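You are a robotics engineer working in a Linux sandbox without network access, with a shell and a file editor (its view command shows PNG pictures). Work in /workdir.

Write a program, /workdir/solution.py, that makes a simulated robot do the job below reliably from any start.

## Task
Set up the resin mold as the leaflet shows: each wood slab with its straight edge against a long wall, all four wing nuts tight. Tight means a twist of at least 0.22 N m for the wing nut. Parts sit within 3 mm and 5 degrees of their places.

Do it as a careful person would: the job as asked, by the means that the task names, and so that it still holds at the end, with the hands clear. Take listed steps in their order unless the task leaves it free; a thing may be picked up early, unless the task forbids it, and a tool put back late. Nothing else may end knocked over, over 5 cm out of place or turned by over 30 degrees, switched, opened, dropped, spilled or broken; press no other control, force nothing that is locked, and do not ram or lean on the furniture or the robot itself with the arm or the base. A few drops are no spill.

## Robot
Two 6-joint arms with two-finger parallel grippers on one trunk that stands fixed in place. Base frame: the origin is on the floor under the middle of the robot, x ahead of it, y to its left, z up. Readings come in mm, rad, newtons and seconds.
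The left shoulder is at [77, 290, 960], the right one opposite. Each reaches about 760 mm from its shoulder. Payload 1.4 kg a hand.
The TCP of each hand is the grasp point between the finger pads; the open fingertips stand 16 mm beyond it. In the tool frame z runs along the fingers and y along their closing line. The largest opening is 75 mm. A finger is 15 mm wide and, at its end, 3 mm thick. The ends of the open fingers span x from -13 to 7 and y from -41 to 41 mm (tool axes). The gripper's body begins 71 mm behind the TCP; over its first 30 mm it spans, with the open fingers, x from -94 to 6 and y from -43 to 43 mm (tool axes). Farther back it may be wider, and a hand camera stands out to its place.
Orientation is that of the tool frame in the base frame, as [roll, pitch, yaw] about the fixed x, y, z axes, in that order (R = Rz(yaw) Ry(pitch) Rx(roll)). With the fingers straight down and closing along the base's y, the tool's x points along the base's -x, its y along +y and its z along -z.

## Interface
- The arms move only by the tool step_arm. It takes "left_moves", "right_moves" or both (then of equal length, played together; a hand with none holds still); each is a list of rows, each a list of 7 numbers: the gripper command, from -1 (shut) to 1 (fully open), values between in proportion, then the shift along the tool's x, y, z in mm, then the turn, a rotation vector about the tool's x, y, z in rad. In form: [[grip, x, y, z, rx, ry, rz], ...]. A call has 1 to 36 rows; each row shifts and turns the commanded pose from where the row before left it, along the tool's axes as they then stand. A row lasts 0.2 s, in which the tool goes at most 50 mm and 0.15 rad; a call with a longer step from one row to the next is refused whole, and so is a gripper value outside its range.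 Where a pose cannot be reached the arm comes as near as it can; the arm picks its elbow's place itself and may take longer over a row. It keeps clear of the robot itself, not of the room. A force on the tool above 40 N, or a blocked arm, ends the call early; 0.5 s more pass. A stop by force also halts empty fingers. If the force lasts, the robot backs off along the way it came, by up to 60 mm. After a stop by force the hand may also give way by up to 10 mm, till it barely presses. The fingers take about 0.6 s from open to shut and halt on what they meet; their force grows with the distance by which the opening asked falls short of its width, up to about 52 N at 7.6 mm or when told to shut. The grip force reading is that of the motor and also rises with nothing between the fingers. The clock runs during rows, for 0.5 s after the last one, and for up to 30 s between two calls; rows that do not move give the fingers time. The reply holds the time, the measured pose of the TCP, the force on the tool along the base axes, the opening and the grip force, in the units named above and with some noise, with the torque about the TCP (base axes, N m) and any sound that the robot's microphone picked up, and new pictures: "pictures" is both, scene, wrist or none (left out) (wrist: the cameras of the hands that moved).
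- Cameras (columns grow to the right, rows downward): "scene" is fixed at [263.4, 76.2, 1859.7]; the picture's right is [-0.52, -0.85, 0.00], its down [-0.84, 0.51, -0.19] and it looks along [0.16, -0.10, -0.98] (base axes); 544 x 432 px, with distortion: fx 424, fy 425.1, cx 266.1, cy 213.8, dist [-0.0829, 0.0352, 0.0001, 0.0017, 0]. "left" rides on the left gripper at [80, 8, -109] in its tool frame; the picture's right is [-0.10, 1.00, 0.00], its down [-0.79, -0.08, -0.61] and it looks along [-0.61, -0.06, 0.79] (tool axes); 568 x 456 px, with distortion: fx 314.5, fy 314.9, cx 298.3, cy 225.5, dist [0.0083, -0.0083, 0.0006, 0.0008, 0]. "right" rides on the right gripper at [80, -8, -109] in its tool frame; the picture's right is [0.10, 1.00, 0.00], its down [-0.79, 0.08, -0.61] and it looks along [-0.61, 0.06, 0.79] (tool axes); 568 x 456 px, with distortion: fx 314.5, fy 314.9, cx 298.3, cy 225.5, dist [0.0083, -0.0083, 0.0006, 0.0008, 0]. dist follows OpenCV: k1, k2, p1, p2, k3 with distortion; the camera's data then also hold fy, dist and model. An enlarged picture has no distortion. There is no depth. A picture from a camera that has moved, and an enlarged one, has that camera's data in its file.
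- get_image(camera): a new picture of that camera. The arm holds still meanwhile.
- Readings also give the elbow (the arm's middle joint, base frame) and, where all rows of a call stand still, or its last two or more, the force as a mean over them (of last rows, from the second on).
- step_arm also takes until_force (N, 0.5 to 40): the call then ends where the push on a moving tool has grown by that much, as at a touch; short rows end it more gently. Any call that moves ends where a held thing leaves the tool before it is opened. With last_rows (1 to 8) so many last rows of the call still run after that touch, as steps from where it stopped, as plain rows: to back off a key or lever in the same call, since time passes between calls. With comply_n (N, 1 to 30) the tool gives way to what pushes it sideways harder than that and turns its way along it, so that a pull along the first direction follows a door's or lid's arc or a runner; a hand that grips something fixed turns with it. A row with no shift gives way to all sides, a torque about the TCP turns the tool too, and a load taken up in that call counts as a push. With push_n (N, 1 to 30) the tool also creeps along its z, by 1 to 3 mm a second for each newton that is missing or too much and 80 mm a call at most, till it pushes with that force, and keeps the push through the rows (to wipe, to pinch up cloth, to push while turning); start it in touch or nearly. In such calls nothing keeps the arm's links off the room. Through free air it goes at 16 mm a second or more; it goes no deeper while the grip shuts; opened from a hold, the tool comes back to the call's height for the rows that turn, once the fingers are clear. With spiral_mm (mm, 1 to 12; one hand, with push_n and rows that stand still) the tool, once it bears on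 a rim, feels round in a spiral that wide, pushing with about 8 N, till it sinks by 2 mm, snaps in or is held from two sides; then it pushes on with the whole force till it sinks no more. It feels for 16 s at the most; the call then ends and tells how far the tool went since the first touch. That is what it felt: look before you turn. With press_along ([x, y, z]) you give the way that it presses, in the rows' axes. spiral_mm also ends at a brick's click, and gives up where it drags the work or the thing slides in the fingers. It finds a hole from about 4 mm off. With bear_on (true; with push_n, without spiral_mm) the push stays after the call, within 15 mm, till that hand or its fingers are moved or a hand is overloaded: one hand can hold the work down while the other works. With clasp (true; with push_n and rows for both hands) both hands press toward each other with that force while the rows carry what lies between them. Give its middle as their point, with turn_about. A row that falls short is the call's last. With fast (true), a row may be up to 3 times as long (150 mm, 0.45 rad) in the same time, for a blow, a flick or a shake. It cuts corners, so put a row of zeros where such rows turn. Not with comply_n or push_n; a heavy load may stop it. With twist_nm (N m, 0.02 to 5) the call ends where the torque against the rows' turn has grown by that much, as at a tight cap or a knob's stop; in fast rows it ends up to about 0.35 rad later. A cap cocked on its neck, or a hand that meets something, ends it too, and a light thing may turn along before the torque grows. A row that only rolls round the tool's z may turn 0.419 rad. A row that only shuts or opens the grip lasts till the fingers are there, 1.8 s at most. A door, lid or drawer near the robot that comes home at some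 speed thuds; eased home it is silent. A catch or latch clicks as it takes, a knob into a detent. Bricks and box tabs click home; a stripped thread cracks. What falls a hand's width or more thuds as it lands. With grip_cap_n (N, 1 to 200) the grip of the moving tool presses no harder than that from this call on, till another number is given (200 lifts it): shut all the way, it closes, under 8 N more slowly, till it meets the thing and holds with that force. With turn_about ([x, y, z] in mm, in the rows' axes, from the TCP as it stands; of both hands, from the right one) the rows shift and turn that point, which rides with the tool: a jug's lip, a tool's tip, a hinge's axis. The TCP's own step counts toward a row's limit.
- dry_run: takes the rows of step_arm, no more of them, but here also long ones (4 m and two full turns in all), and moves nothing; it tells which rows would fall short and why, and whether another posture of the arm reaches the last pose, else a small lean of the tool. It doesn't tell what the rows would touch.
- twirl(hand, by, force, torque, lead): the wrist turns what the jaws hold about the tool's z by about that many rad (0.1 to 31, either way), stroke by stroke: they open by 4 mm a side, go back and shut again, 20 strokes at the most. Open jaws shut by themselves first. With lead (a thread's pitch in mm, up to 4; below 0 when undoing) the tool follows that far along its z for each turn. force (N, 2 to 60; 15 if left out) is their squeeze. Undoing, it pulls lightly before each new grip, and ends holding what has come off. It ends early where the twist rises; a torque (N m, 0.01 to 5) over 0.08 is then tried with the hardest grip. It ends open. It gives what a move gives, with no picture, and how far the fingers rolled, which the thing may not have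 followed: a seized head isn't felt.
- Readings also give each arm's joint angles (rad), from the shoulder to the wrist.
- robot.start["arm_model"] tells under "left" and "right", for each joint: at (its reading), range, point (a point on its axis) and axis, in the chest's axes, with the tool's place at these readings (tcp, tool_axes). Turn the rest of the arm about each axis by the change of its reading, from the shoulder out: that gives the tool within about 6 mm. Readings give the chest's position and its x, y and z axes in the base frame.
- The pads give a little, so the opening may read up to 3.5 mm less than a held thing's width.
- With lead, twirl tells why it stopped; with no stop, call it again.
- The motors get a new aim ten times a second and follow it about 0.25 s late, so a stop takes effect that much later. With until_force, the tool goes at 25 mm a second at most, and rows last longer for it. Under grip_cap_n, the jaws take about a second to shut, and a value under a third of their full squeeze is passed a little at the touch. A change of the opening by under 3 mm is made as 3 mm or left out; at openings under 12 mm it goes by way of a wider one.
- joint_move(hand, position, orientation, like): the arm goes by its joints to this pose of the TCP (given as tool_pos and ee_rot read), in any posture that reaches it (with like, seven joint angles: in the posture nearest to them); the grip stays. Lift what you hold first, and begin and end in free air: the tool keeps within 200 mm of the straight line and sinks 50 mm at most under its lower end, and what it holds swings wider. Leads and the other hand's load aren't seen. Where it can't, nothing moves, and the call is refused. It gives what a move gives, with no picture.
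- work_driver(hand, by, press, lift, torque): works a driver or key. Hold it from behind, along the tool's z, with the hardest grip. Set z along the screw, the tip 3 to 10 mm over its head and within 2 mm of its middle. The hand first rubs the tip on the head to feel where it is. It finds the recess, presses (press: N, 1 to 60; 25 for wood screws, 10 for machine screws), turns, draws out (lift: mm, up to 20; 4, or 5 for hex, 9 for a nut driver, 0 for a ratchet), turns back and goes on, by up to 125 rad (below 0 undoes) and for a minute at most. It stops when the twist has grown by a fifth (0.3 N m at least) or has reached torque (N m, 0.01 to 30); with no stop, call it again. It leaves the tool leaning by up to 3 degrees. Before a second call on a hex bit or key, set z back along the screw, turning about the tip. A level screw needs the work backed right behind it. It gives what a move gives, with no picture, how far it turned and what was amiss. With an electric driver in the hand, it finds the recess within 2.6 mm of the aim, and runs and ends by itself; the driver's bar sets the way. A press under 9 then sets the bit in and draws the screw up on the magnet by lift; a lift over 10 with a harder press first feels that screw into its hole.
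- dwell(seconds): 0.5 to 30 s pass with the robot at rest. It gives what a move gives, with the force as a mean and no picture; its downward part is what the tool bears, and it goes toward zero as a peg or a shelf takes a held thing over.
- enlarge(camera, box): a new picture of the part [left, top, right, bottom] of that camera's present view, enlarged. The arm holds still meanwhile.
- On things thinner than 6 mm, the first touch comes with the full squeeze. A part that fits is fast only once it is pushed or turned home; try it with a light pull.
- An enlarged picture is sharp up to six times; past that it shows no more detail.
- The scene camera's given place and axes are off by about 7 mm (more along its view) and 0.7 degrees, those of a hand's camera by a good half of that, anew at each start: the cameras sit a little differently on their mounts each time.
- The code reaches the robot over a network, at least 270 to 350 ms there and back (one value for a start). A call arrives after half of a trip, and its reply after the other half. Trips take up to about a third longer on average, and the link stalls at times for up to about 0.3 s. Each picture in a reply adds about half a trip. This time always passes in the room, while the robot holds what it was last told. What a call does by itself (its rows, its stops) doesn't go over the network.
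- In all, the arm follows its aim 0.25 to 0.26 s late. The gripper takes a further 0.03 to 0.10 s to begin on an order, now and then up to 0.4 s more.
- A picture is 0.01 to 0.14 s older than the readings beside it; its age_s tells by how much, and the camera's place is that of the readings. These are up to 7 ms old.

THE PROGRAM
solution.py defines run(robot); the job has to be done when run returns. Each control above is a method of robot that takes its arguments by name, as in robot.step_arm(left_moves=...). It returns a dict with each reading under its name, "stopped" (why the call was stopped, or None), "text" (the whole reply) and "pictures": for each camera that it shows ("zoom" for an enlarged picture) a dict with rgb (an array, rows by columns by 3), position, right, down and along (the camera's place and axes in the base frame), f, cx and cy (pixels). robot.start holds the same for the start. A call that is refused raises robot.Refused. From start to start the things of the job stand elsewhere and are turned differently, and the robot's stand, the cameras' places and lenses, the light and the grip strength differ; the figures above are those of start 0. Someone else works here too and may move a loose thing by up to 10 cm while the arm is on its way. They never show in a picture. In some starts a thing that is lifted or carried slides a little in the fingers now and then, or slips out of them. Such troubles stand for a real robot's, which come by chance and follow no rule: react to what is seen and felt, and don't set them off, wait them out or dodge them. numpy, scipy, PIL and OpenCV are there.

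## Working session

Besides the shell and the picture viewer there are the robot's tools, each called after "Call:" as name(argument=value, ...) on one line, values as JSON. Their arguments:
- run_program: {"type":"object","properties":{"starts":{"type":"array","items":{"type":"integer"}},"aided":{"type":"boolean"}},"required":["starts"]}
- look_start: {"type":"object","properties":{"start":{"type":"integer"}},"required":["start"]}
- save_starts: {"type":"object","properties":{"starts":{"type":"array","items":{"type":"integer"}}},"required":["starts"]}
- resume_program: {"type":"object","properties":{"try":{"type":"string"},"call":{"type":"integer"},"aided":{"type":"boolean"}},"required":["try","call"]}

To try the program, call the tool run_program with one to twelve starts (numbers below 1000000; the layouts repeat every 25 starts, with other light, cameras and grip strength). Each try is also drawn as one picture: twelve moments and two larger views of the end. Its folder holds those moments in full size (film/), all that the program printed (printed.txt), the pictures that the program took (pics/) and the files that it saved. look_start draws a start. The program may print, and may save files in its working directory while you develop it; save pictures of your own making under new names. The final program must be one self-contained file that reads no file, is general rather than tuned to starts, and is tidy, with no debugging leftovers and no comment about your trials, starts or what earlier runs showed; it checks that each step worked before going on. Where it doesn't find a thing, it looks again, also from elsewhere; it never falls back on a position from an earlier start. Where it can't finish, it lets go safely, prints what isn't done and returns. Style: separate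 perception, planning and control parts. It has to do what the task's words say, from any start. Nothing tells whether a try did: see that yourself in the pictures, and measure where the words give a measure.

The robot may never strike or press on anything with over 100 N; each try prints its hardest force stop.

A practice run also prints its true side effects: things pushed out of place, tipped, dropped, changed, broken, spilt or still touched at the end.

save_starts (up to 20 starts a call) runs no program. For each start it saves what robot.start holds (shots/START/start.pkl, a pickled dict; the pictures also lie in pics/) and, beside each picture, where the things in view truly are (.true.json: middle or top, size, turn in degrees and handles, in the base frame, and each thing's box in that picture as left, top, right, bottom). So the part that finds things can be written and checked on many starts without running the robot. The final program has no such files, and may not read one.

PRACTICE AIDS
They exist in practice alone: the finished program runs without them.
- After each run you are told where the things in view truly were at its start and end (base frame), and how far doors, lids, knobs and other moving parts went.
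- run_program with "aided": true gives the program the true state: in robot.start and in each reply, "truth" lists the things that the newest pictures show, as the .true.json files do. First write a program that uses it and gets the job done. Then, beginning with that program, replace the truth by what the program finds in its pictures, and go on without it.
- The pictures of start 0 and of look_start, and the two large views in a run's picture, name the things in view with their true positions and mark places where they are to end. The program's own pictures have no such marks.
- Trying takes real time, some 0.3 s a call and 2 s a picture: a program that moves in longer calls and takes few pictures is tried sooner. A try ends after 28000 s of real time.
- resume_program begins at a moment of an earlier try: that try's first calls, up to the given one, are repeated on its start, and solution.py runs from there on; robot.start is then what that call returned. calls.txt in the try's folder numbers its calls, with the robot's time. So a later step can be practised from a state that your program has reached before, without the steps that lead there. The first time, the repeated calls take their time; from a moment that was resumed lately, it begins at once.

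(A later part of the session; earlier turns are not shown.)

View /workdir/view/a.png

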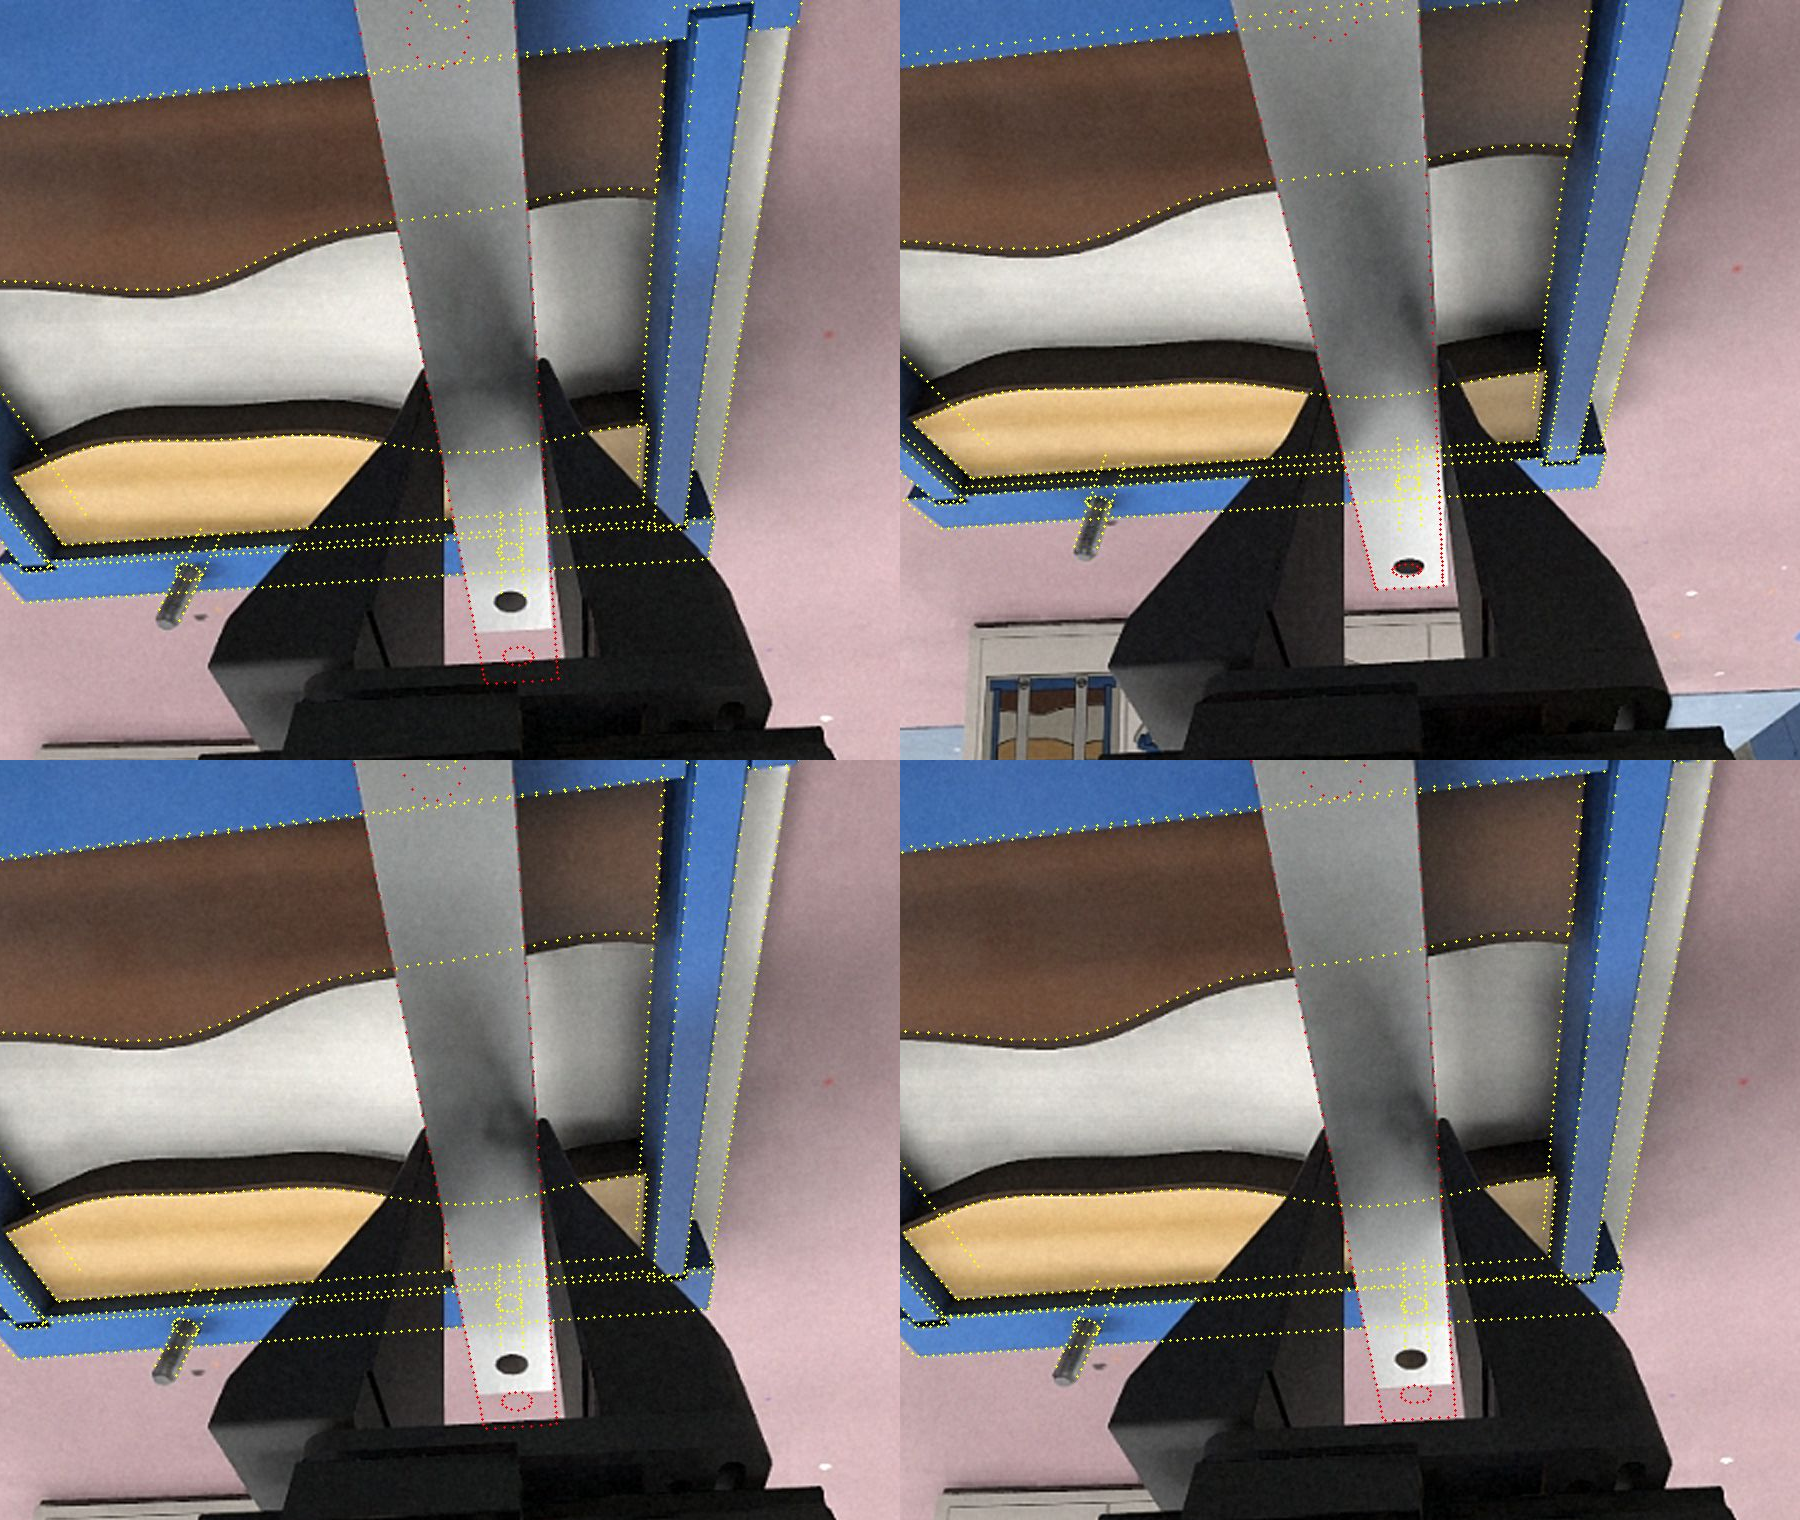

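```bash
cd /workdir && cp dev/final_071.py solution.py && cat src/d_vision.py
```

```text
# ======================================================================================
# Perception: pictures, and fitting the models to their edges
# ======================================================================================
def picture_pose(picture):
    axes = np.array([picture["right"], picture["down"], picture["along"]], float).T
    return pose(Rotation.from_matrix(axes).as_matrix(), picture["position"])


class View:
    """One picture with its lens's data."""

    def __init__(self, picture):
        self.rgb = np.ascontiguousarray(picture["rgb"], np.float32)
        self.size = np.array(self.rgb.shape[1::-1])
        self.focal = np.array([picture["f"], picture.get("fy", picture["f"])], float)
        self.centre = np.array([picture["cx"], picture["cy"]], float) - 0.5
        self.dist = np.asarray(picture.get("dist", np.zeros(5)), float)

    def project(self, points):
        """Pixels of points that are given in the camera's axes."""
        xy = np.clip(points[..., :2] / np.maximum(points[..., 2:], 1.0), -1.6, 1.6)
        x, y = xy[..., 0], xy[..., 1]
        k1, k2, p1, p2, k3 = self.dist
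        r2 = x * x + y * y
        radial = 1 + r2 * (k1 + r2 * (k2 + r2 * k3))
        distorted = np.stack([x * radial + 2 * p1 * x * y + p2 * (r2 + 2 * x * x),
                              y * radial + p1 * (r2 + 2 * y * y) + 2 * p2 * x * y], axis=-1)
        return distorted * self.focal + self.centre

    def shows(self, pixels, border=3):
        return ((pixels > border) & (pixels < self.size - 1 - border)).all(axis=-1)

    def sample(self, pixels):
        grid = pixels.reshape(len(pixels), -1, 2).astype(np.float32)
        out = cv2.remap(self.rgb, grid[..., 0], grid[..., 1], cv2.INTER_CUBIC, borderMode=cv2.BORDER_REPLICATE)
        return out.reshape(pixels.shape[:-1] + (3,)).clip(0, 255)


def tint(rgb):
    """Redness, blueness and brightness on logarithmic scales."""
    red, green, blue = np.moveaxis(np.log(rgb + 12.0), -1, 0)
    return np.stack([red - green, blue - green, green], axis=-1)


def hidden(eye, points, blockers):
    """Which points lie behind one of the blockers: (pose, solids, margin)."""
    out = np.zeros(len(points), bool)
    for frame, solids, margin in blockers:
        back = inv(frame)
        local_eye, local = apply(back, eye), apply(back, points)
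        for solid in solids:
            out |= solid.hides(local_eye, local, margin)
    return out


def face_tint(view, lens, body, blockers):
    """The usual tint of what shows of a body's top face, or None."""
    frame, shape = body.pose, body.shape
    if shape.face is None:
        return np.zeros(3)
    world = apply(frame, shape.face)
    pixels = view.project(apply(inv(lens), world))
    shown = view.shows(pixels)
    shown[shown] = ~hidden(lens[:3, 3], world[shown], blockers + [(frame, shape.extras, 0.7)])
    return np.median(tint(view.sample(pixels[shown])), axis=0) if shown.sum() >= 3 else None


def find_edges(view, lens, body, blockers, reach):
    """Looks across each visible edge of a body, up to reach pixels to either side.

    Returns the edge points, their normals in the picture, for each the positions along
    the normal and the merits of the best few edges found there, and the points' weights.
    """
    frame = body.pose
    to_camera = inv(lens) @ frame
    points, tangents, normals, kinds = body.shape.edges(inv(to_camera)[:3, 3])
    local = apply(to_camera, points)
    pixels = view.project(local)
    keep = view.shows(pixels) & (local[:, 2] > 30)
    if keep.sum() >= 6:
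        keep[keep] = ~hidden(lens[:3, 3], apply(frame, points[keep]), blockers)
    face = face_tint(view, lens, body, blockers) if keep.sum() >= 6 else None
    if face is None:
        return None
    points, tangents, normals, kinds, pixels = (a[keep] for a in (points, tangents, normals, kinds, pixels))
    along = view.project(apply(to_camera, points + 0.5 * tangents)) - pixels
    outward = view.project(apply(to_camera, points + 0.5 * normals)) - pixels
    weight = np.minimum(norm(along, axis=1), 1.5)
    along /= np.maximum(norm(along, axis=1, keepdims=True), 1e-9)
    across = along[:, ::-1] * [1, -1]
    across *= np.where((across * outward).sum(axis=1) < 0, -1, 1)[:, None]

    offsets = np.arange(-reach - 4, reach + 4.1, 0.5)
    line = pixels[:, None] + offsets[:, None] * across[:, None]
    profile = sum(view.sample(line + k * along[:, None]) for k in (-1, 0, 1)) / 3
    strength = 2 * norm(ndimage.gaussian_filter1d(profile, 1.5, axis=1, order=1), axis=2)
    tints = tint(ndimage.uniform_filter1d(profile, 3, axis=1))
    inside, outside = np.roll(tints, 5, axis=1), np.roll(tints, -5, axis=1)
    scale = np.where(kinds[:, None, None] == HUE_EDGE, [0.25, 0.25, 1.2],
                     [0.09, 0.09, 0.55 if body.shape.colour == "metal" else 0.3])
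    like_inside, like_outside = (1 / (1 + (((t - face) / scale) ** 2).sum(axis=2)) for t in (inside, outside))
    darker_inside = np.clip((outside - inside)[..., 2] / 0.3, 0, 1)
    bounding = like_inside * (1.15 - like_outside)
    fitting = np.choose(kinds[:, None], [bounding, bounding, darker_inside, 0.4])
    merit = fitting * strength ** 2 / (strength ** 2 + 49)
    before, after = np.roll(strength, 1, axis=1), np.roll(strength, -1, axis=1)
    merit *= (strength > before) & (strength >= after) & (strength > 3) & (np.abs(offsets) <= reach)
    exact = offsets + 0.25 * (before - after) / np.minimum(before - 2 * strength + after, -1e-6)
    best = np.argsort(-merit, axis=1)[:, :3]
    found = np.take_along_axis(exact, best, axis=1) + (pixels * across).sum(axis=1, keepdims=True)
    return points, across, found, np.take_along_axis(merit, best, axis=1), weight


def fit(belief, views, camera, bodies, screens=list, reaches=(10, 5, 2.5), start=None):
    """Updates the belief till the bodies' edges and those in the views agree.

    All views are from the camera as it stands. screens() lists what else hides things.
    start is a change of the belief's state to begin from.
    """
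    size = len(belief.covariance)
    moved = np.zeros(size) if start is None else start.copy()
    belief.step(moved)
    coarsest = min(view.focal[0] for view in views)
    for reach in reaches:
        matches, lens = [], camera.pose
        blockers = [(body.pose, body.shape.solids, 1.0) for body in bodies]
        for (index, body), view in itertools.product(enumerate(bodies), views):
            others = [] if body.shape.face is None else screens() + blockers[:index] + blockers[index + 1:]
            zoom = view.focal[0] / coarsest
            edges = find_edges(view, lens, body, others, np.ceil(reach * zoom))
            if edges is not None:
                matches.append((body, view, zoom, edges))
        for width in np.geomspace(0.6, 0.2, 4) * reach:
            information, gradient = np.zeros((size, size)), np.zeros(size)
            tally = {body: np.zeros(2) for body in bodies}
            lens, camera_twists = camera.pose, belief.twists(camera)
            for body, view, zoom, (points, across, found, merit, weight) in matches:
                world = apply(body.pose, points)
                local = apply(inv(lens), world)
                errors = (view.project(local) * across).sum(axis=1, keepdims=True) - found
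                trust = merit / (1 + (errors / (width * zoom)) ** 2) ** 2
                pick = trust.argmax(axis=1)[:, None]
                error, trust, merit = (np.take_along_axis(a, pick, axis=1)[:, 0] for a in (errors, trust, merit))
                agrees = (np.abs(error) < body.shape.slack + 0.5 * zoom) & (merit > 0.04)
                tally[body] += [weight.sum(), weight @ agrees]
                pull = across * view.focal / local[:, 2:]
                pull = np.c_[pull, -(pull * local[:, :2]).sum(axis=1) / local[:, 2]] @ lens[:3, :3].T
                slopes = np.c_[pull, np.cross(world, pull)]
                weights = weight * trust / (zoom * (0.9 + 0.3 * width) ** 2)
                swell = body.shape.swell(apply(inv(body.pose), lens[:3, 3])) * view.focal[0] / local[:, 2]
                shared = weights * swell
                weighted = slopes * weights[:, None] - np.outer(shared, shared @ slopes) / (1 + shared @ swell)
                twists = belief.twists(body) - camera_twists
                information += twists.T @ (weighted.T @ slopes) @ twists
                gradient += twists.T @ (weighted.T @ error)
            system = np.eye(size) + belief.covariance @ information
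            change = np.linalg.solve(system, belief.covariance @ (information @ moved - gradient)) - moved
            belief.step(change)
            moved += change
    covariance = np.linalg.solve(system, belief.covariance)
    belief.covariance = (covariance + covariance.T) / 2
    for body, (seen, agreeing) in tally.items():
        body.seen, body.support = seen, agreeing / max(seen, 1)
    return matches


# ======================================================================================
# Perception: colours, and searching for things by them
# ======================================================================================
# Tints relative to the table's: usual value and tolerance.
COLOURS = {"table": ((0, 0, -0.1), (0.06, 0.06, 0.6)),
           "blue": ((-0.54, 0.37, -0.2), (0.2, 0.13, 0.3)),
           "white": ((-0.16, -0.05, 0.35), (0.08, 0.07, 0.25)),
           "metal": ((-0.15, -0.04, 0.1), (0.06, 0.06, 0.55)),
           "paper": ((-0.15, -0.08, 0.0), (0.07, 0.08, 0.4)),
           "maple": ((0.0, -0.36, 0.17), (0.1, 0.12, 0.35)),
           "walnut": ((0.1, -0.2, -0.6), (0.08, 0.08, 0.35)),
           "bark": ((0.05, -0.2, -0.9), (0.1, 0.1, 0.45))}
DARK = 4.2  # the brightness under which a hue tells little


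class Camera(Node):
    """A camera's pose, and the redness and blueness that its colour cast gives the pink table top."""

    def __init__(self, parent, local, picture):
        super().__init__(parent, local)
        view, spots = View(picture), [(x, y, TABLE_HEIGHT) for x in range(320, 700, 6) for y in range(-400, 560, 6)]
        pixels = view.project(apply(inv(picture_pose(picture)), np.array(spots)))
        tints = tint(view.sample(pixels[view.shows(pixels)]))
        hues = tints[tints[:, 2] > DARK, :2]
        self.hue = np.median(hues[hues.sum(axis=1) > np.percentile(hues.sum(axis=1), 70)], axis=0)
        self.hue = self.table_tint(view)[:2]

    def table_tint(self, view):
        """The tint of the table top in one of this camera's views."""
        tints = tint(cv2.blur(view.rgb, (5, 5))[::4, ::4]).reshape(-1, 3)
        near = tints[(norm(tints[:, :2] - self.hue, axis=1) < 0.06) & (tints[:, 2] > DARK)]
        if len(near) < 100:
            return np.r_[self.hue, np.percentile(tints[:, 2], 65)]
        return np.r_[np.median(near[:, :2], axis=0), np.percentile(near[:, 2], 65)]


def likeness(tints, colour, table):
    """How well each tint is the colour's, from 0 to 1."""
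    usual, tolerance = COLOURS[colour]
    off = (((tints - table - usual) / tolerance) ** 2).sum(axis=-1)
    return (1 / (1 + (off / 2) ** 2)).astype(np.float32)


def clear_pixels(view, lens, blockers):
    """1 where none of the blockers covers the picture, else 0."""
    mask = np.ones(view.rgb.shape[:2], np.float32)
    for frame, solids, _ in blockers:
        for solid in solids:
            corners = apply(inv(lens) @ frame, solid.corners)
            corners[:, 2] = np.maximum(corners[:, 2], 10)
            pixels = corners[:, :2] / corners[:, 2:] * view.focal + view.centre
            cv2.fillConvexPoly(mask, cv2.convexHull(pixels.round().astype(np.int32)), 0)
    return cv2.erode(mask, np.ones((5, 5), np.uint8))


def sweep(belief, view, camera, bodies, table, blockers=()):
    """The change of the belief that moves the bodies, as one, to where their colours agree best."""
    lens, pivot = camera.pose, bodies[0].pose[:3, 3]
    clear, tints = clear_pixels(view, lens, blockers), tint(cv2.GaussianBlur(view.rgb, (0, 0), 0.8))
    maps = {body.shape.colour: (likeness(tints, body.shape.colour, table) - 0.4) * clear for body in bodies}
    probes = []
    for body in bodies:
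        shape = body.shape
        every = max(1, len(shape.rim) // 70)
        rim, outward = shape.rim[::every], shape.outward[::every]
        depth = min(6.0, shape.width / 4)
        points = np.vstack([rim - depth * outward, rim + depth * outward])
        probes.append((shape.colour, apply(body.pose, points) - pivot, np.repeat([every, -0.7 * every], len(rim))))
    relative = belief.relative(bodies[0], camera)
    covariance = relative @ belief.covariance @ relative.T + np.diag(spread(0.05, 0.01) ** 2)
    root, random = np.linalg.cholesky(covariance), np.random.default_rng(0)
    samples = 1.3 * random.normal(size=(2000, 6))
    for blur in (6, 4, 3, 2, 1.5, 1):
        twists = samples @ root.T
        turns, scores = Rotation.from_rotvec(twists[:, 3:]).as_matrix(), np.zeros(len(twists))
        for colour, points, weights in probes:
            moved = points @ turns.transpose(0, 2, 1) + pivot + twists[:, None, :3]
            pixels = view.project(apply(inv(lens), moved)).astype(np.float32)
            soft = cv2.GaussianBlur(maps[colour], (0, 0), blur)
            scores += cv2.remap(soft, pixels[..., 0], pixels[..., 1], cv2.INTER_LINEAR) @ weights
        scores -= 0.004 * np.abs(scores).max() * (samples ** 2).sum(axis=1)
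        best = samples[np.argsort(-scores)[:25]]
        mix = random.integers(len(best), size=(3, 800))
        samples = np.vstack([best, best[mix[0] // 2] + 0.5 * (best[mix[1]] - best[mix[2]])])
    return belief.covariance @ relative.T @ np.linalg.solve(covariance, root @ best[0])


class TopView:
    """What some views from one place show of a level plane, seen from straight above."""

    def __init__(self, views, lens, blockers, z, bounds, step):
        self.step, self.origin = step, np.asarray(bounds[0], float)
        xs, ys = (np.arange(low, high, step) for low, high in zip(*bounds))
        local = apply(inv(lens), np.dstack([*np.meshgrid(xs, ys), np.full((len(ys), len(xs)), z)])).astype(np.float32)
        rgb, self.known = np.zeros(local.shape, np.float32), np.zeros(local.shape[:2], bool)
        for view in sorted(views, key=lambda view: view.focal[0]):
            pixels = view.project(local).astype(np.float32)
            clear = cv2.remap(clear_pixels(view, lens, blockers), pixels, None, cv2.INTER_NEAREST) > 0
            shown = clear & view.shows(pixels, 0) & (local[..., 2] > 30)
            rgb[shown] = cv2.remap(cv2.GaussianBlur(view.rgb, (0, 0), 0.7), pixels, None, cv2.INTER_LINEAR)[shown]
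            self.known |= shown
        self.tints, self.allowed = tint(rgb), 1

    def likeness(self, colour, table):
        return likeness(self.tints, colour, table) * self.known

    def cells(self, points):
        return ((np.asarray(points)[..., :2] - self.origin) / self.step).round().astype(np.int32)

    def keep_within(self, outline):
        """Lets only places be proposed that are well inside the outline."""
        mask = cv2.fillConvexPoly(np.zeros(self.known.shape, np.uint8), self.cells(outline), 1)
        self.allowed = cv2.erode(mask, np.ones((round(16 / self.step),) * 2, np.uint8))

    def places(self, scores, yaws, least, size, count):
        """The places (x, y, yaw) with the best scores, none within a rectangle of this size round another."""
        scores, out = scores * self.allowed, []
        while len(out) < count and scores.max() > least:
            row, column = np.unravel_index(scores.argmax(), scores.shape)
            out.append((*(self.origin + self.step * np.array([column, row])), yaws[row, column]))
            taken = apply(flat(*out[-1][:2], 0, out[-1][2]), at_height(rectangle(*size), 0))
            cv2.fillConvexPoly(scores, self.cells(taken), -1)
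        return out


def table_outline(top, table):
    """The corners of the table's top, from its colour."""
    mask = cv2.morphologyEx((top.likeness("table", table) > 0.5).astype(np.uint8), cv2.MORPH_OPEN, np.ones((5, 5)))
    _, labels, stats, _ = cv2.connectedComponentsWithStats(mask)
    large = 1 + np.flatnonzero(stats[1:, cv2.CC_STAT_AREA] > 0.1 * stats[1:, cv2.CC_STAT_AREA].max())
    cells = cv2.findNonZero(np.isin(labels, large).astype(np.uint8))
    return top.origin + top.step * cv2.convexHull(cells)[:, 0]


def propose_long(top, shape, table, count, perched):
    """Places (x, y, yaw) where a face of the shape's colour and size stands out; unless perched, from the table."""
    colour, around = top.likeness(shape.colour, table), top.likeness("table", table)
    if shape.kind is NUT:
        colour *= 1 - top.likeness("white", table)
    reach = int(np.hypot(shape.length, shape.width) / 2 / top.step) + 8
    best, best_yaw = np.zeros_like(colour), np.zeros_like(colour)
    for yaw in rad(np.arange(0, 180, 15 if shape.kind is NUT else 3)):
        masks = []
        for grown in (-3, 3, 17):
            corners = rectangle(shape.length + grown, np.ptp(shape.outline[:, 1]) + grown) @ rot_z(yaw)[:2, :2].T
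            masks.append(cv2.fillConvexPoly(np.zeros((2 * reach + 1,) * 2, np.float32),
                                            (16 * (corners / top.step + reach)).astype(np.int32), 1, shift=4))
        face, ring = masks[0] / masks[0].sum(), (masks[2] - masks[1]) / (masks[2] - masks[1]).sum()
        score = cv2.filter2D(colour, -1, face - 0.8 * ring, borderType=cv2.BORDER_CONSTANT)
        if not perched:
            score *= 0.3 + 0.7 * cv2.filter2D(around, -1, ring)
        best_yaw[score > best] = yaw
        best = np.maximum(best, score)
    return top.places(best, best_yaw, 0.05 if shape.kind is NUT else 0.1, (1.5 * shape.length, 2 * shape.width), count)


def propose_nuts(top, shape, table, count, perched):
    """Places (x, y, 0) where a dark spot lies in a light, grey ring."""
    radius = top.step * np.hypot(*np.mgrid[-30:31, -30:31])

    def mean(image, inner, outer):
        kernel = ((radius >= inner) & (radius <= outer)).astype(np.float32)
        return cv2.filter2D(image.astype(np.float32), -1, kernel / kernel.sum())

    light = top.tints[..., 2]
    contrast = np.clip(mean(light, 5, 8) - mean(light, 0, 2.5), 0, 1)
    grey = mean(top.likeness(shape.colour, table), 5, 8)
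    score = contrast * grey * (mean(top.known, 0, 9) > 0.9)
    if not perched:
        score *= mean(top.likeness("table", table), 14, 28)
    return top.places(score, 0 * score, 0.02, (26, 26), count)


def match_silhouette(view, lens, table, solids, frames):
    """Which of the frames, shifted on the table, makes the solids best fill a patch that is not table; and how well."""
    middle = frames[0][:3, 3]
    centre, *steps = view.project(apply(inv(lens), middle + np.eye(3, k=-1)))
    if not view.shows(centre):
        return frames[0], 0.0
    steps = np.transpose(steps - centre)
    half = int(32 * norm(steps, 2))
    patch = 1 - likeness(tint(cv2.getRectSubPix(view.rgb, (2 * half + 1,) * 2, tuple(centre))), "table", table)
    inner, options = slice(half // 2, -half // 2), []
    for frame in frames:
        mask = np.zeros_like(patch)
        for solid in solids:
            pixels = view.project(apply(inv(lens) @ frame, solid.corners)) - centre + half
            cv2.fillConvexPoly(mask, cv2.convexHull((16 * pixels).astype(np.int32)), 1, shift=4)
        rim = cv2.dilate(mask, np.ones((max(1, half // 12) * 2 + 1,) * 2)) - mask
        scores = cv2.filter2D(patch, -1, mask / mask.sum() - rim / rim.sum())[inner, inner]
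        shift = np.linalg.solve(steps, np.add(cv2.minMaxLoc(scores)[3], half // 2 - half))
        options.append((-scores.max(), (shifted(frame, [*shift, 0]), float(scores.max()))))
    return cheapest(options)


def match_edges(view, lens, body, reach, grain=0.4):
    """The turn about its axis and the shift across the line of sight, by up to reach mm, that best lay
    a nut's edges on those of the view."""
    middle, slack = apply(inv(lens), body.pose[:3, 3]), round(reach / grain)
    centre, zoom, half = view.project(middle), middle[2] / view.focal[0] / grain, slack + round(30 / grain)
    smooth, warp = cv2.GaussianBlur(view.rgb, (0, 0), 0.6 / zoom), np.c_[zoom * np.eye(2), half - zoom * centre]
    patch = cv2.warpAffine(smooth, warp, (2 * half,) * 2, flags=cv2.INTER_CUBIC, borderMode=cv2.BORDER_REPLICATE)
    slopes, maps = np.stack(np.gradient(patch, axis=(1, 0)), axis=-1), []
    for way in circle(0, 0, 1, 16)[:8]:
        across, along = (norm(slopes @ axis, axis=2) ** 2 for axis in (way, way[::-1] * [1, -1]))
        maps.append(cv2.GaussianBlur(across / (across + 6 * along + 16), (0, 0), 0.8))
    windows, options = np.lib.stride_tricks.sliding_window_view(maps, (2 * slack + 1,) * 2, axis=(1, 2)), []
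    for turn in np.arange(0, body.shape.period, rad(4)):
        to_camera = inv(lens) @ body.pose @ flat(0, 0, 0, turn)
        points, tangents, _, _ = body.shape.edges(inv(to_camera)[:3, 3])
        pixels = view.project(apply(to_camera, points))
        steps = view.project(apply(to_camera, points + tangents)) - pixels
        ways = (np.arctan2(steps[:, 0], -steps[:, 1]) * 8 / np.pi).round().astype(int) % 8
        columns, rows = ((pixels - centre) * zoom + half - slack).round().astype(int).clip(0, 2 * (half - slack) - 1).T
        scores = np.tensordot(norm(steps, axis=1), windows[ways, rows, columns] - 0.2, 1)
        shift = np.subtract(cv2.minMaxLoc(scores)[3], slack) * grain
        options.append((-scores.max(), (turn, lens[:3, :2] @ shift)))
    return cheapest(options)


def notch_contrast(view, lens, wall, blockers):
    """How much more a long wall's top changes its tint where the notches belong than across from them."""
    total, side = 0.0, (LONG_WALL.width - NOTCH_DEPTH) / 2
    for x in (-NOTCH_X, NOTCH_X):
        spots = apply(wall.pose, at_height([(x + dx, y) for y in (side, 0, -side) for dx in (-3, 0, 3)], WALL_HEIGHT))
        pixels = view.project(apply(inv(lens), spots))
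        if view.shows(pixels).all() and not hidden(lens[:3, 3], spots, blockers).any():
            notch, middle, across = tint(view.sample(pixels)).reshape(3, 3, 3).mean(axis=1)
            total += norm(notch - middle) - norm(across - middle)
    return total


def edge_score(view, lens, body, blockers, slack=1.0):
    """How much edge lies within slack pixels of where the body's edges should be, and how much could."""
    edges = find_edges(view, lens, body, blockers, np.ceil(slack + 0.5))
    if edges is None:
        return np.zeros(2)
    points, across, found, merit, weight = edges
    errors = (view.project(apply(inv(lens) @ body.pose, points)) * across).sum(axis=1, keepdims=True) - found
    return np.array([weight @ (merit / (1 + (errors / slack) ** 4)).max(axis=1), weight.sum()])
```

```bash
cd /workdir && sed -n 12,108p src/b_models.py; sed -n 255,292p src/b_models.py; sed -n 1,141p src/c_belief.py; grep -n "clamp" runs/078_start297/log.txt | head -20 | cut -c1-200
```

```text
class Shape:
    """A part as the cameras see it: a top face with holes, over a solid body.

    Its x runs along its length and its z up from its underside; fingertips grip it down to the tip height.
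    A part on its side or back has a shape of its own: kind is then its usual shape, righted the one that a
    quarter turn toward that gives, and upright the pose of the righted shape in this one's axes.
    """
    slack = 0.6  # pixels by which an edge may show off its place
    lookalike = 0.11  # by how much it must fit better than the usual shape does, to be believed

    def __init__(self, name, colour, outline, height, tip_height, holes=(), footprint=None, period=2 * np.pi,
                 righted=None, upright=np.eye(4)):
        self.name, self.colour, self.height, self.tip_height, self.period = name, colour, height, tip_height, period
        self.kind, self.righted, self.upright = righted.kind if righted else self, righted, upright
        self.outline, self.holes = np.asarray(outline, float), holes
        self.footprint = self.outline if footprint is None else footprint
        self.length, self.width = np.ptp(self.footprint, axis=0)
        self.extras = self.make_extras()
        self.solids = [Solid(prism(self.footprint, 0, height))] + self.extras
        self.top = max(solid.corners[:, 2].max() for solid in self.solids)
        self.rim, self.outward = self.make_rim()
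        self.face = self.make_face()
        self.sole = at_height(along_line([*self.footprint, self.footprint[0]], 6.0)[0], 0)
        self.underside = np.vstack([self.sole, self.sole * 0.4])

    def make_extras(self):
        """The solids that stand out of the body."""
        return []

    def make_rim(self):
        points, directions = along_line([*self.outline, self.outline[0]], 1.5)
        normals = directions[:, ::-1] * [1, -1]
        ring = circle(0, 0, 1, 28)
        for x, y, radius in self.holes:
            points, normals = np.vstack([points, ring * radius + [x, y]]), np.vstack([normals, -ring])
        return at_height(points, self.height), at_height(normals, 0)

    def make_face(self):
        step = max(1.2, np.sqrt(self.length * self.width / 250))
        xs, ys = (np.arange(-size / 2 + step / 2, size / 2, step) for size in (self.length, self.width))
        contour = self.outline.astype(np.float32)
        inside = [(x, y) for x in xs for y in ys
                  if cv2.pointPolygonTest(contour, (x, y), True) > 1.0
                  and all(np.hypot(x - hx, y - hy) > r + 1.0 for hx, hy, r in self.holes)]
        return at_height(inside, self.height)

    def sides(self, x):
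        """Where the two long sides are that pads at this x meet."""
        points = along_line([*self.footprint, self.footprint[0]], 1.0)[0]
        ys = points[np.abs(points[:, 0] - x) < 7, 1]
        return ys.min(), ys.max()

    def edges(self, eye):
        """Points on the edges that show from the eye, with their directions, outward ways and kinds."""
        shown = np.ones(len(self.rim), bool)
        for solid in self.extras:
            shown &= ~solid.hides(eye, self.rim, 0.7)
        return self.rim[shown], np.cross(UP, self.outward[shown]), self.outward[shown], np.full(shown.sum(), FACE_EDGE)

    def swell(self, _eye):
        """By about how many mm all its edges together may show too far out or in."""
        return 0.0


def joined(*edge_sets):
    return tuple(np.concatenate(column) for column in zip(*edge_sets))


def placed(edges, frame):
    points, directions, outward, kinds = edges
    return apply(frame, points), directions @ frame[:3, :3].T, outward @ frame[:3, :3].T, kinds


def unhidden(edges, eye, solids):
    shown = ~np.any([solid.hides(eye, edges[0], -0.3) for solid in solids], axis=0)
    return [column[shown] for column in edges]


def ring_edges(x, radius, kind):
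    """A circle in the plane of the underside."""
    outward = at_height(circle(0, 0, 1, round(6 * radius)), 0)
    return radius * outward + [x, 0, 0], np.cross(UP, outward), outward, np.full(len(outward), kind)


def post_sides(x, y, radius, heights, eye, kind):
    """The two edges of an upright cylinder, seen from the eye."""
    ray = np.array([x, y]) - eye[:2]
    across = np.array([-ray[1], ray[0], 0]) / norm(ray)
    heights = heights if norm(ray) > 5 * radius else heights[:0]
    outward = np.repeat([across, -across], len(heights), axis=0)
    points = np.c_[np.tile([x, y], (len(outward), 1)), np.tile(heights, 2)] + radius * outward
    return points, np.tile(UP, (len(points), 1)), outward, np.full(len(points), kind)


class BaseShape(Shape):


def slab_shape(name, widths):
    """A slab from its widths at even steps; the straight edge is on its -y side."""
    xs, edge = np.linspace(108.2, -108.2, len(widths)), -(max(widths) + BARK) / 2
    wavy = np.c_[xs, edge + np.array(widths[::-1])]
    straight = [(-108.2, edge), (108.2, edge)]
    return Shape(name + " slab", name, np.vstack([straight, wavy]), 18.0, 3.5,
                 footprint=np.vstack([straight, wavy + [0, BARK]]))


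BASE = BaseShape("mold base", "white", rectangle(279.3, 199.3), PLATE_TOP - 0.3, None, period=np.pi)
LONG_WALL = Shape("long wall", "blue", long_wall_outline(), WALL_HEIGHT, 6.0,
                  holes=[(-STUD_X, 0, 4.4), (STUD_X, 0, 4.4)])
SHORT_WALL = BevelledShape("short wall", "blue", rectangle(147, 10), WALL_HEIGHT, 7.0, footprint=rectangle(149, 12),
                           period=np.pi)
WALNUT = slab_shape("walnut", [32.1, 30.9, 30.7, 31.8, 32.7, 33.4, 33.6, 34.1, 34.7, 36.6, 39.8, 43.0,
                               45.4, 46.2, 45.3, 43.3, 41.2, 39.8, 39.0, 38.3, 37.0, 35.4])
MAPLE = slab_shape("maple", [33.0, 36.4, 40.3, 43.0, 44.3, 44.4, 43.5, 42.7, 42.3, 42.2, 41.9, 40.8,
                             38.3, 34.8, 31.6, 29.8, 29.3, 30.4, 32.4, 34.2, 35.3, 35.8])
BAR = Shape("clamp bar", "metal", rectangle(189.7, 23.6), 17.5, 6.0,
            holes=[(-STUD_Y, 0, 4.65), (STUD_Y, 0, 4.65)], period=np.pi)
NUT = NutShape("wing nut", "metal", circle(0, 0, 8.4, 32), 10.2, 2.5, holes=[(0, 0, 4.35)],
               footprint=circle(0, 0, NutShape.HUB_RADIUS, 16), period=np.pi)
BAR_ON_SIDE = LyingBarShape(outline=rectangle(189.7, 9.6), tip_height=8.0, **rolled(BAR, 23.8))
LYING = {LONG_WALL: [Shape(outline=rectangle(263.6, 25.6), tip_height=6.0, period=np.pi, **rolled(LONG_WALL, 21.8))],
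         SHORT_WALL: [BevelledShape(outline=rectangle(147, 24), footprint=rectangle(149, 26), tip_height=2.5,
                                    period=np.pi, **rolled(SHORT_WALL, 12.0))],
         BAR: [BAR_ON_SIDE, UpturnedBarShape(outline=BAR.outline, holes=BAR.holes, tip_height=2.0, period=np.pi,
                                             **rolled(BAR_ON_SIDE, 9.6, BAR_ON_SIDE.height / 2))],
         NUT: [LyingNutShape(rad(roll), rad(dip)) for roll, dip in ((22, 0), (-22, 0), (0, 38))],
         **{shape.kind: [shape, UpturnedSlabShape(shape)] for shape in map(EdgewiseSlabShape, (WALNUT, MAPLE))}}
LEAFLET_WIDTH, LEAFLET_HEIGHT, LEAFLET_DEPTH, LEAFLET_SLOPE = 420.0, 265.0, 200.0, 0.53
KIT = {BASE: 1, LONG_WALL: 2, SHORT_WALL: 2, MAPLE: 1, WALNUT: 1, BAR: 2, NUT: 4}

# Where the leaflet puts each part, in the base's axes: x to the robot's right, y away from it.
INNER_FACE, SLAB_TOP = STUD_Y - LONG_WALL.width / 2, PLATE_TOP + WALNUT.height
BAR_TOP = SLAB_TOP + BAR.height
# ======================================================================================
# Perception: what is believed about the poses, and how surely
# ======================================================================================
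class Node:
    """A pose relative to a parent's. Its state moves by twists in the parent's axes."""

    def __init__(self, parent, local):
        self.parent, self.state, self.slot = parent, local, None

    @property
    def pose(self):
        return self.state if self.parent is None else self.parent.pose @ self.state

    def step(self, change):
        self.state = nudged(self.state, change)

    def twists(self):
        """How the node moves, as a twist about the origin, for each entry of its state."""
        axes = np.eye(3) if self.parent is None else self.parent.pose[:3, :3]
        return np.block([[axes, skew(self.pose[:3, 3]) @ axes], [np.zeros((3, 3)), axes]])


class Body(Node):
    """A part, with how much of it the last fit saw and how much of that agreed.

    One that may have fallen can lie on its side, or on other parts.
    """

    def __init__(self, shape, parent, local):
        super().__init__(parent, local)
        self.shape, self.seen, self.support, self.fallen = shape, 0.0, 0.0, False

    @property
    def upright_pose(self):
        """The pose of a lying part's righted shape; of those that look alike, the one that is most nearly upright."""
        frames = [self.pose @ flat(0, 0, 0, turn) @ self.shape.upright for turn in np.arange(0, 6, self.shape.period)]
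        return max(frames, key=lambda frame: round(frame[2, 2], 3))


class Hand(Node):
    """Where a tool truly is, given the readings: the arm's foot, joints and links are all a little off."""
    FOOT, ZERO, FLEX, PLAY = (slice(6 * i, 6 * i + 6) for i in range(4))
    USUAL = np.r_[0, 0, 0, 0, -0.014, 0, np.zeros(6), 0, 0.0012, 0.002, 0.012, 0.005, 0, np.zeros(6)]
    PLAY_SPREAD = np.array([2.2, 1.0, 1.2, 1.6, 1.6, 1.5]) / 1000
    SPREAD = np.r_[2, 2, 2, 0.003, 0.006, 0.001, 0.012, 0.015, 0.012, 0.035, 0.035, 0.045,
                   0, 0.001, 0.002, 0.01, 0.015, 0, PLAY_SPREAD]

    def __init__(self, foot):
        super().__init__(None, self.USUAL)
        self.foot, self.joints, self.torques = foot, np.zeros(6), np.zeros(6)

    def read(self, joints):
        self.joints, self.torques = joints, weight_torques(joints)

    def errors(self, torques):
        return self.state[self.ZERO] + self.state[self.FLEX] * torques + self.state[self.PLAY]

    @property
    def true_foot(self):
        return nudged(self.foot, self.state[self.FOOT])

    @property
    def pose(self):
        return self.true_foot @ arm_chain(self.joints + self.errors(self.torques))[2]

    def true_joints(self, tool):
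        """How the joints truly stand with the tool at this pose, and the arm's stretch."""
        return arm_joints(inv(self.true_foot) @ tool)

    def readings(self, true_joints):
        return true_joints - self.errors(weight_torques(true_joints))

    def joints_for(self, tool):
        """The joint readings at which the tool is truly at this pose, or as near it as the arm reaches."""
        return bent(self.readings(self.true_joints(tool)[0]), 0.42)

    def pose_at(self, joints):
        return self.true_foot @ arm_chain(joints + self.errors(weight_torques(joints)))[2]

    def step(self, change):
        self.state = self.state + change

    def twists(self):
        foot = self.true_foot
        points, axes, _ = arm_chain(self.joints + self.errors(self.torques))
        axes = axes @ foot[:3, :3].T
        joints = np.c_[np.cross(apply(foot, points), axes), axes].T
        return np.hstack([Node(None, foot).twists(), joints, joints * self.torques, joints])


class Belief:
    """The joint uncertainty of all nodes: a Kalman filter whose mean the nodes hold."""

    def __init__(self):
        self.nodes, self.covariance = [], np.zeros((0, 0))

    def add(self, node, sigma):
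        size = len(self.covariance)
        node.slot = slice(size, size + len(sigma))
        self.covariance = np.pad(self.covariance, (0, len(sigma)))
        self.nodes.append(node)
        self.loosen(node, sigma)
        return node

    def loosen(self, node, sigma):
        self.covariance[node.slot, node.slot] += np.diag(np.square(sigma))

    def forget(self, node, sigma, part=slice(None)):
        """Makes a node's state, or a part of it, this uncertain and unrelated to the rest."""
        entries = np.arange(len(self.covariance))[node.slot][part]
        self.covariance[entries], self.covariance[:, entries] = 0, 0
        self.covariance[entries, entries] = np.square(sigma)

    def twists(self, node):
        out = np.zeros((6, len(self.covariance)))
        while node is not None:
            if node.slot is not None:
                out[:, node.slot] = node.twists()
            node = node.parent
        return out

    def relative(self, node, other):
        """How the node moves against the other, as a twist about its own origin, for each entry."""
        twists = self.twists(node) - self.twists(other)
        twists[:3] -= skew(node.pose[:3, 3]) @ twists[3:]
        return twists

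    def step(self, change):
        for node in self.nodes:
            node.step(change[node.slot])

    def save(self):
        return [node.state for node in self.nodes], self.covariance.copy()

    def restore(self, saved):
        states, covariance = saved
        self.nodes, self.covariance = self.nodes[:len(states)], covariance.copy()
        for node, state in zip(self.nodes, states):
            node.state = state


33:  6       try clamp bar True [574. 330.   0.   0.   0. 168.] [573.8 329.9   0.    0.   -0.  167.3] 123 0.99 1.00
34:  6       try clamp bar True [516. 402.   0.   0.   0. 156.] [515.7 401.   -0.    0.   -0.  153.9] 123 0.46 1.00
35:  6       try clamp bar True [526. 370.   0.   0.   0. 135.] [525.2 368.7  -0.   -0.    0.  135.8] 121 0.46 1.00
36:  6       try clamp bar True [714. 300.   0.   0.   0. 168.] [712.7 295.5  -0.    0.   -0.  163.8] 122 0.18 1.00
37:  6    found clamp bar True 0.99 [573.8 329.9   0.    0.   -0.  167.3] False
50:  6 survey lost ['clamp bar']
52:  7       try clamp bar True [ 764. -572.    0.    0.    0.  126.] [ 764. -572.    0.    0.    0.  126.] 0 0.00 1.00
53:  7       try clamp bar True [ 316. -166.    0.    0.    0.   87.] [ 314.3 -163.2   -0.    -0.     0.    87. ] 141 0.37 1.00
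54:  7       try clamp bar True [ 318. -322.    0.    0.    0.   96.] [ 312.6 -322.    -0.    -0.     0.    91.5] 92 0.57 1.00
56:  8       try clamp bar True [478. 428.   0.   0.   0. 153.] [476.3 428.5  -0.   -0.    0.  153.1] 180 0.77 1.00
57:  8       try clamp bar True [552. 418.   0.   0.   0. 177.] [550.6 420.9   0.   -0.    0.  178.3] 105 0.21 1.00
58:  8       try clamp bar True [486. 452.   0.   0.   0. 174.] [480.5 451.6  -0.   -0.    0.  174.8] 166 0.23 1.00
59:  8    found clamp bar True 0.77 [476.3 428.5  -0.   -0.    0.  153.1] False
250:181 STEP 9 a clamp bar
251:181 plan clamp bar left True 0.2 [474.9 433.9] [424.6  53.5]
291:216 MISHAP the clamp bar did not go in
295:225 plan clamp bar left True 0.1 [452.  186.5] [424.8  52.9]
332:259 MISHAP the clamp bar did not go in
```

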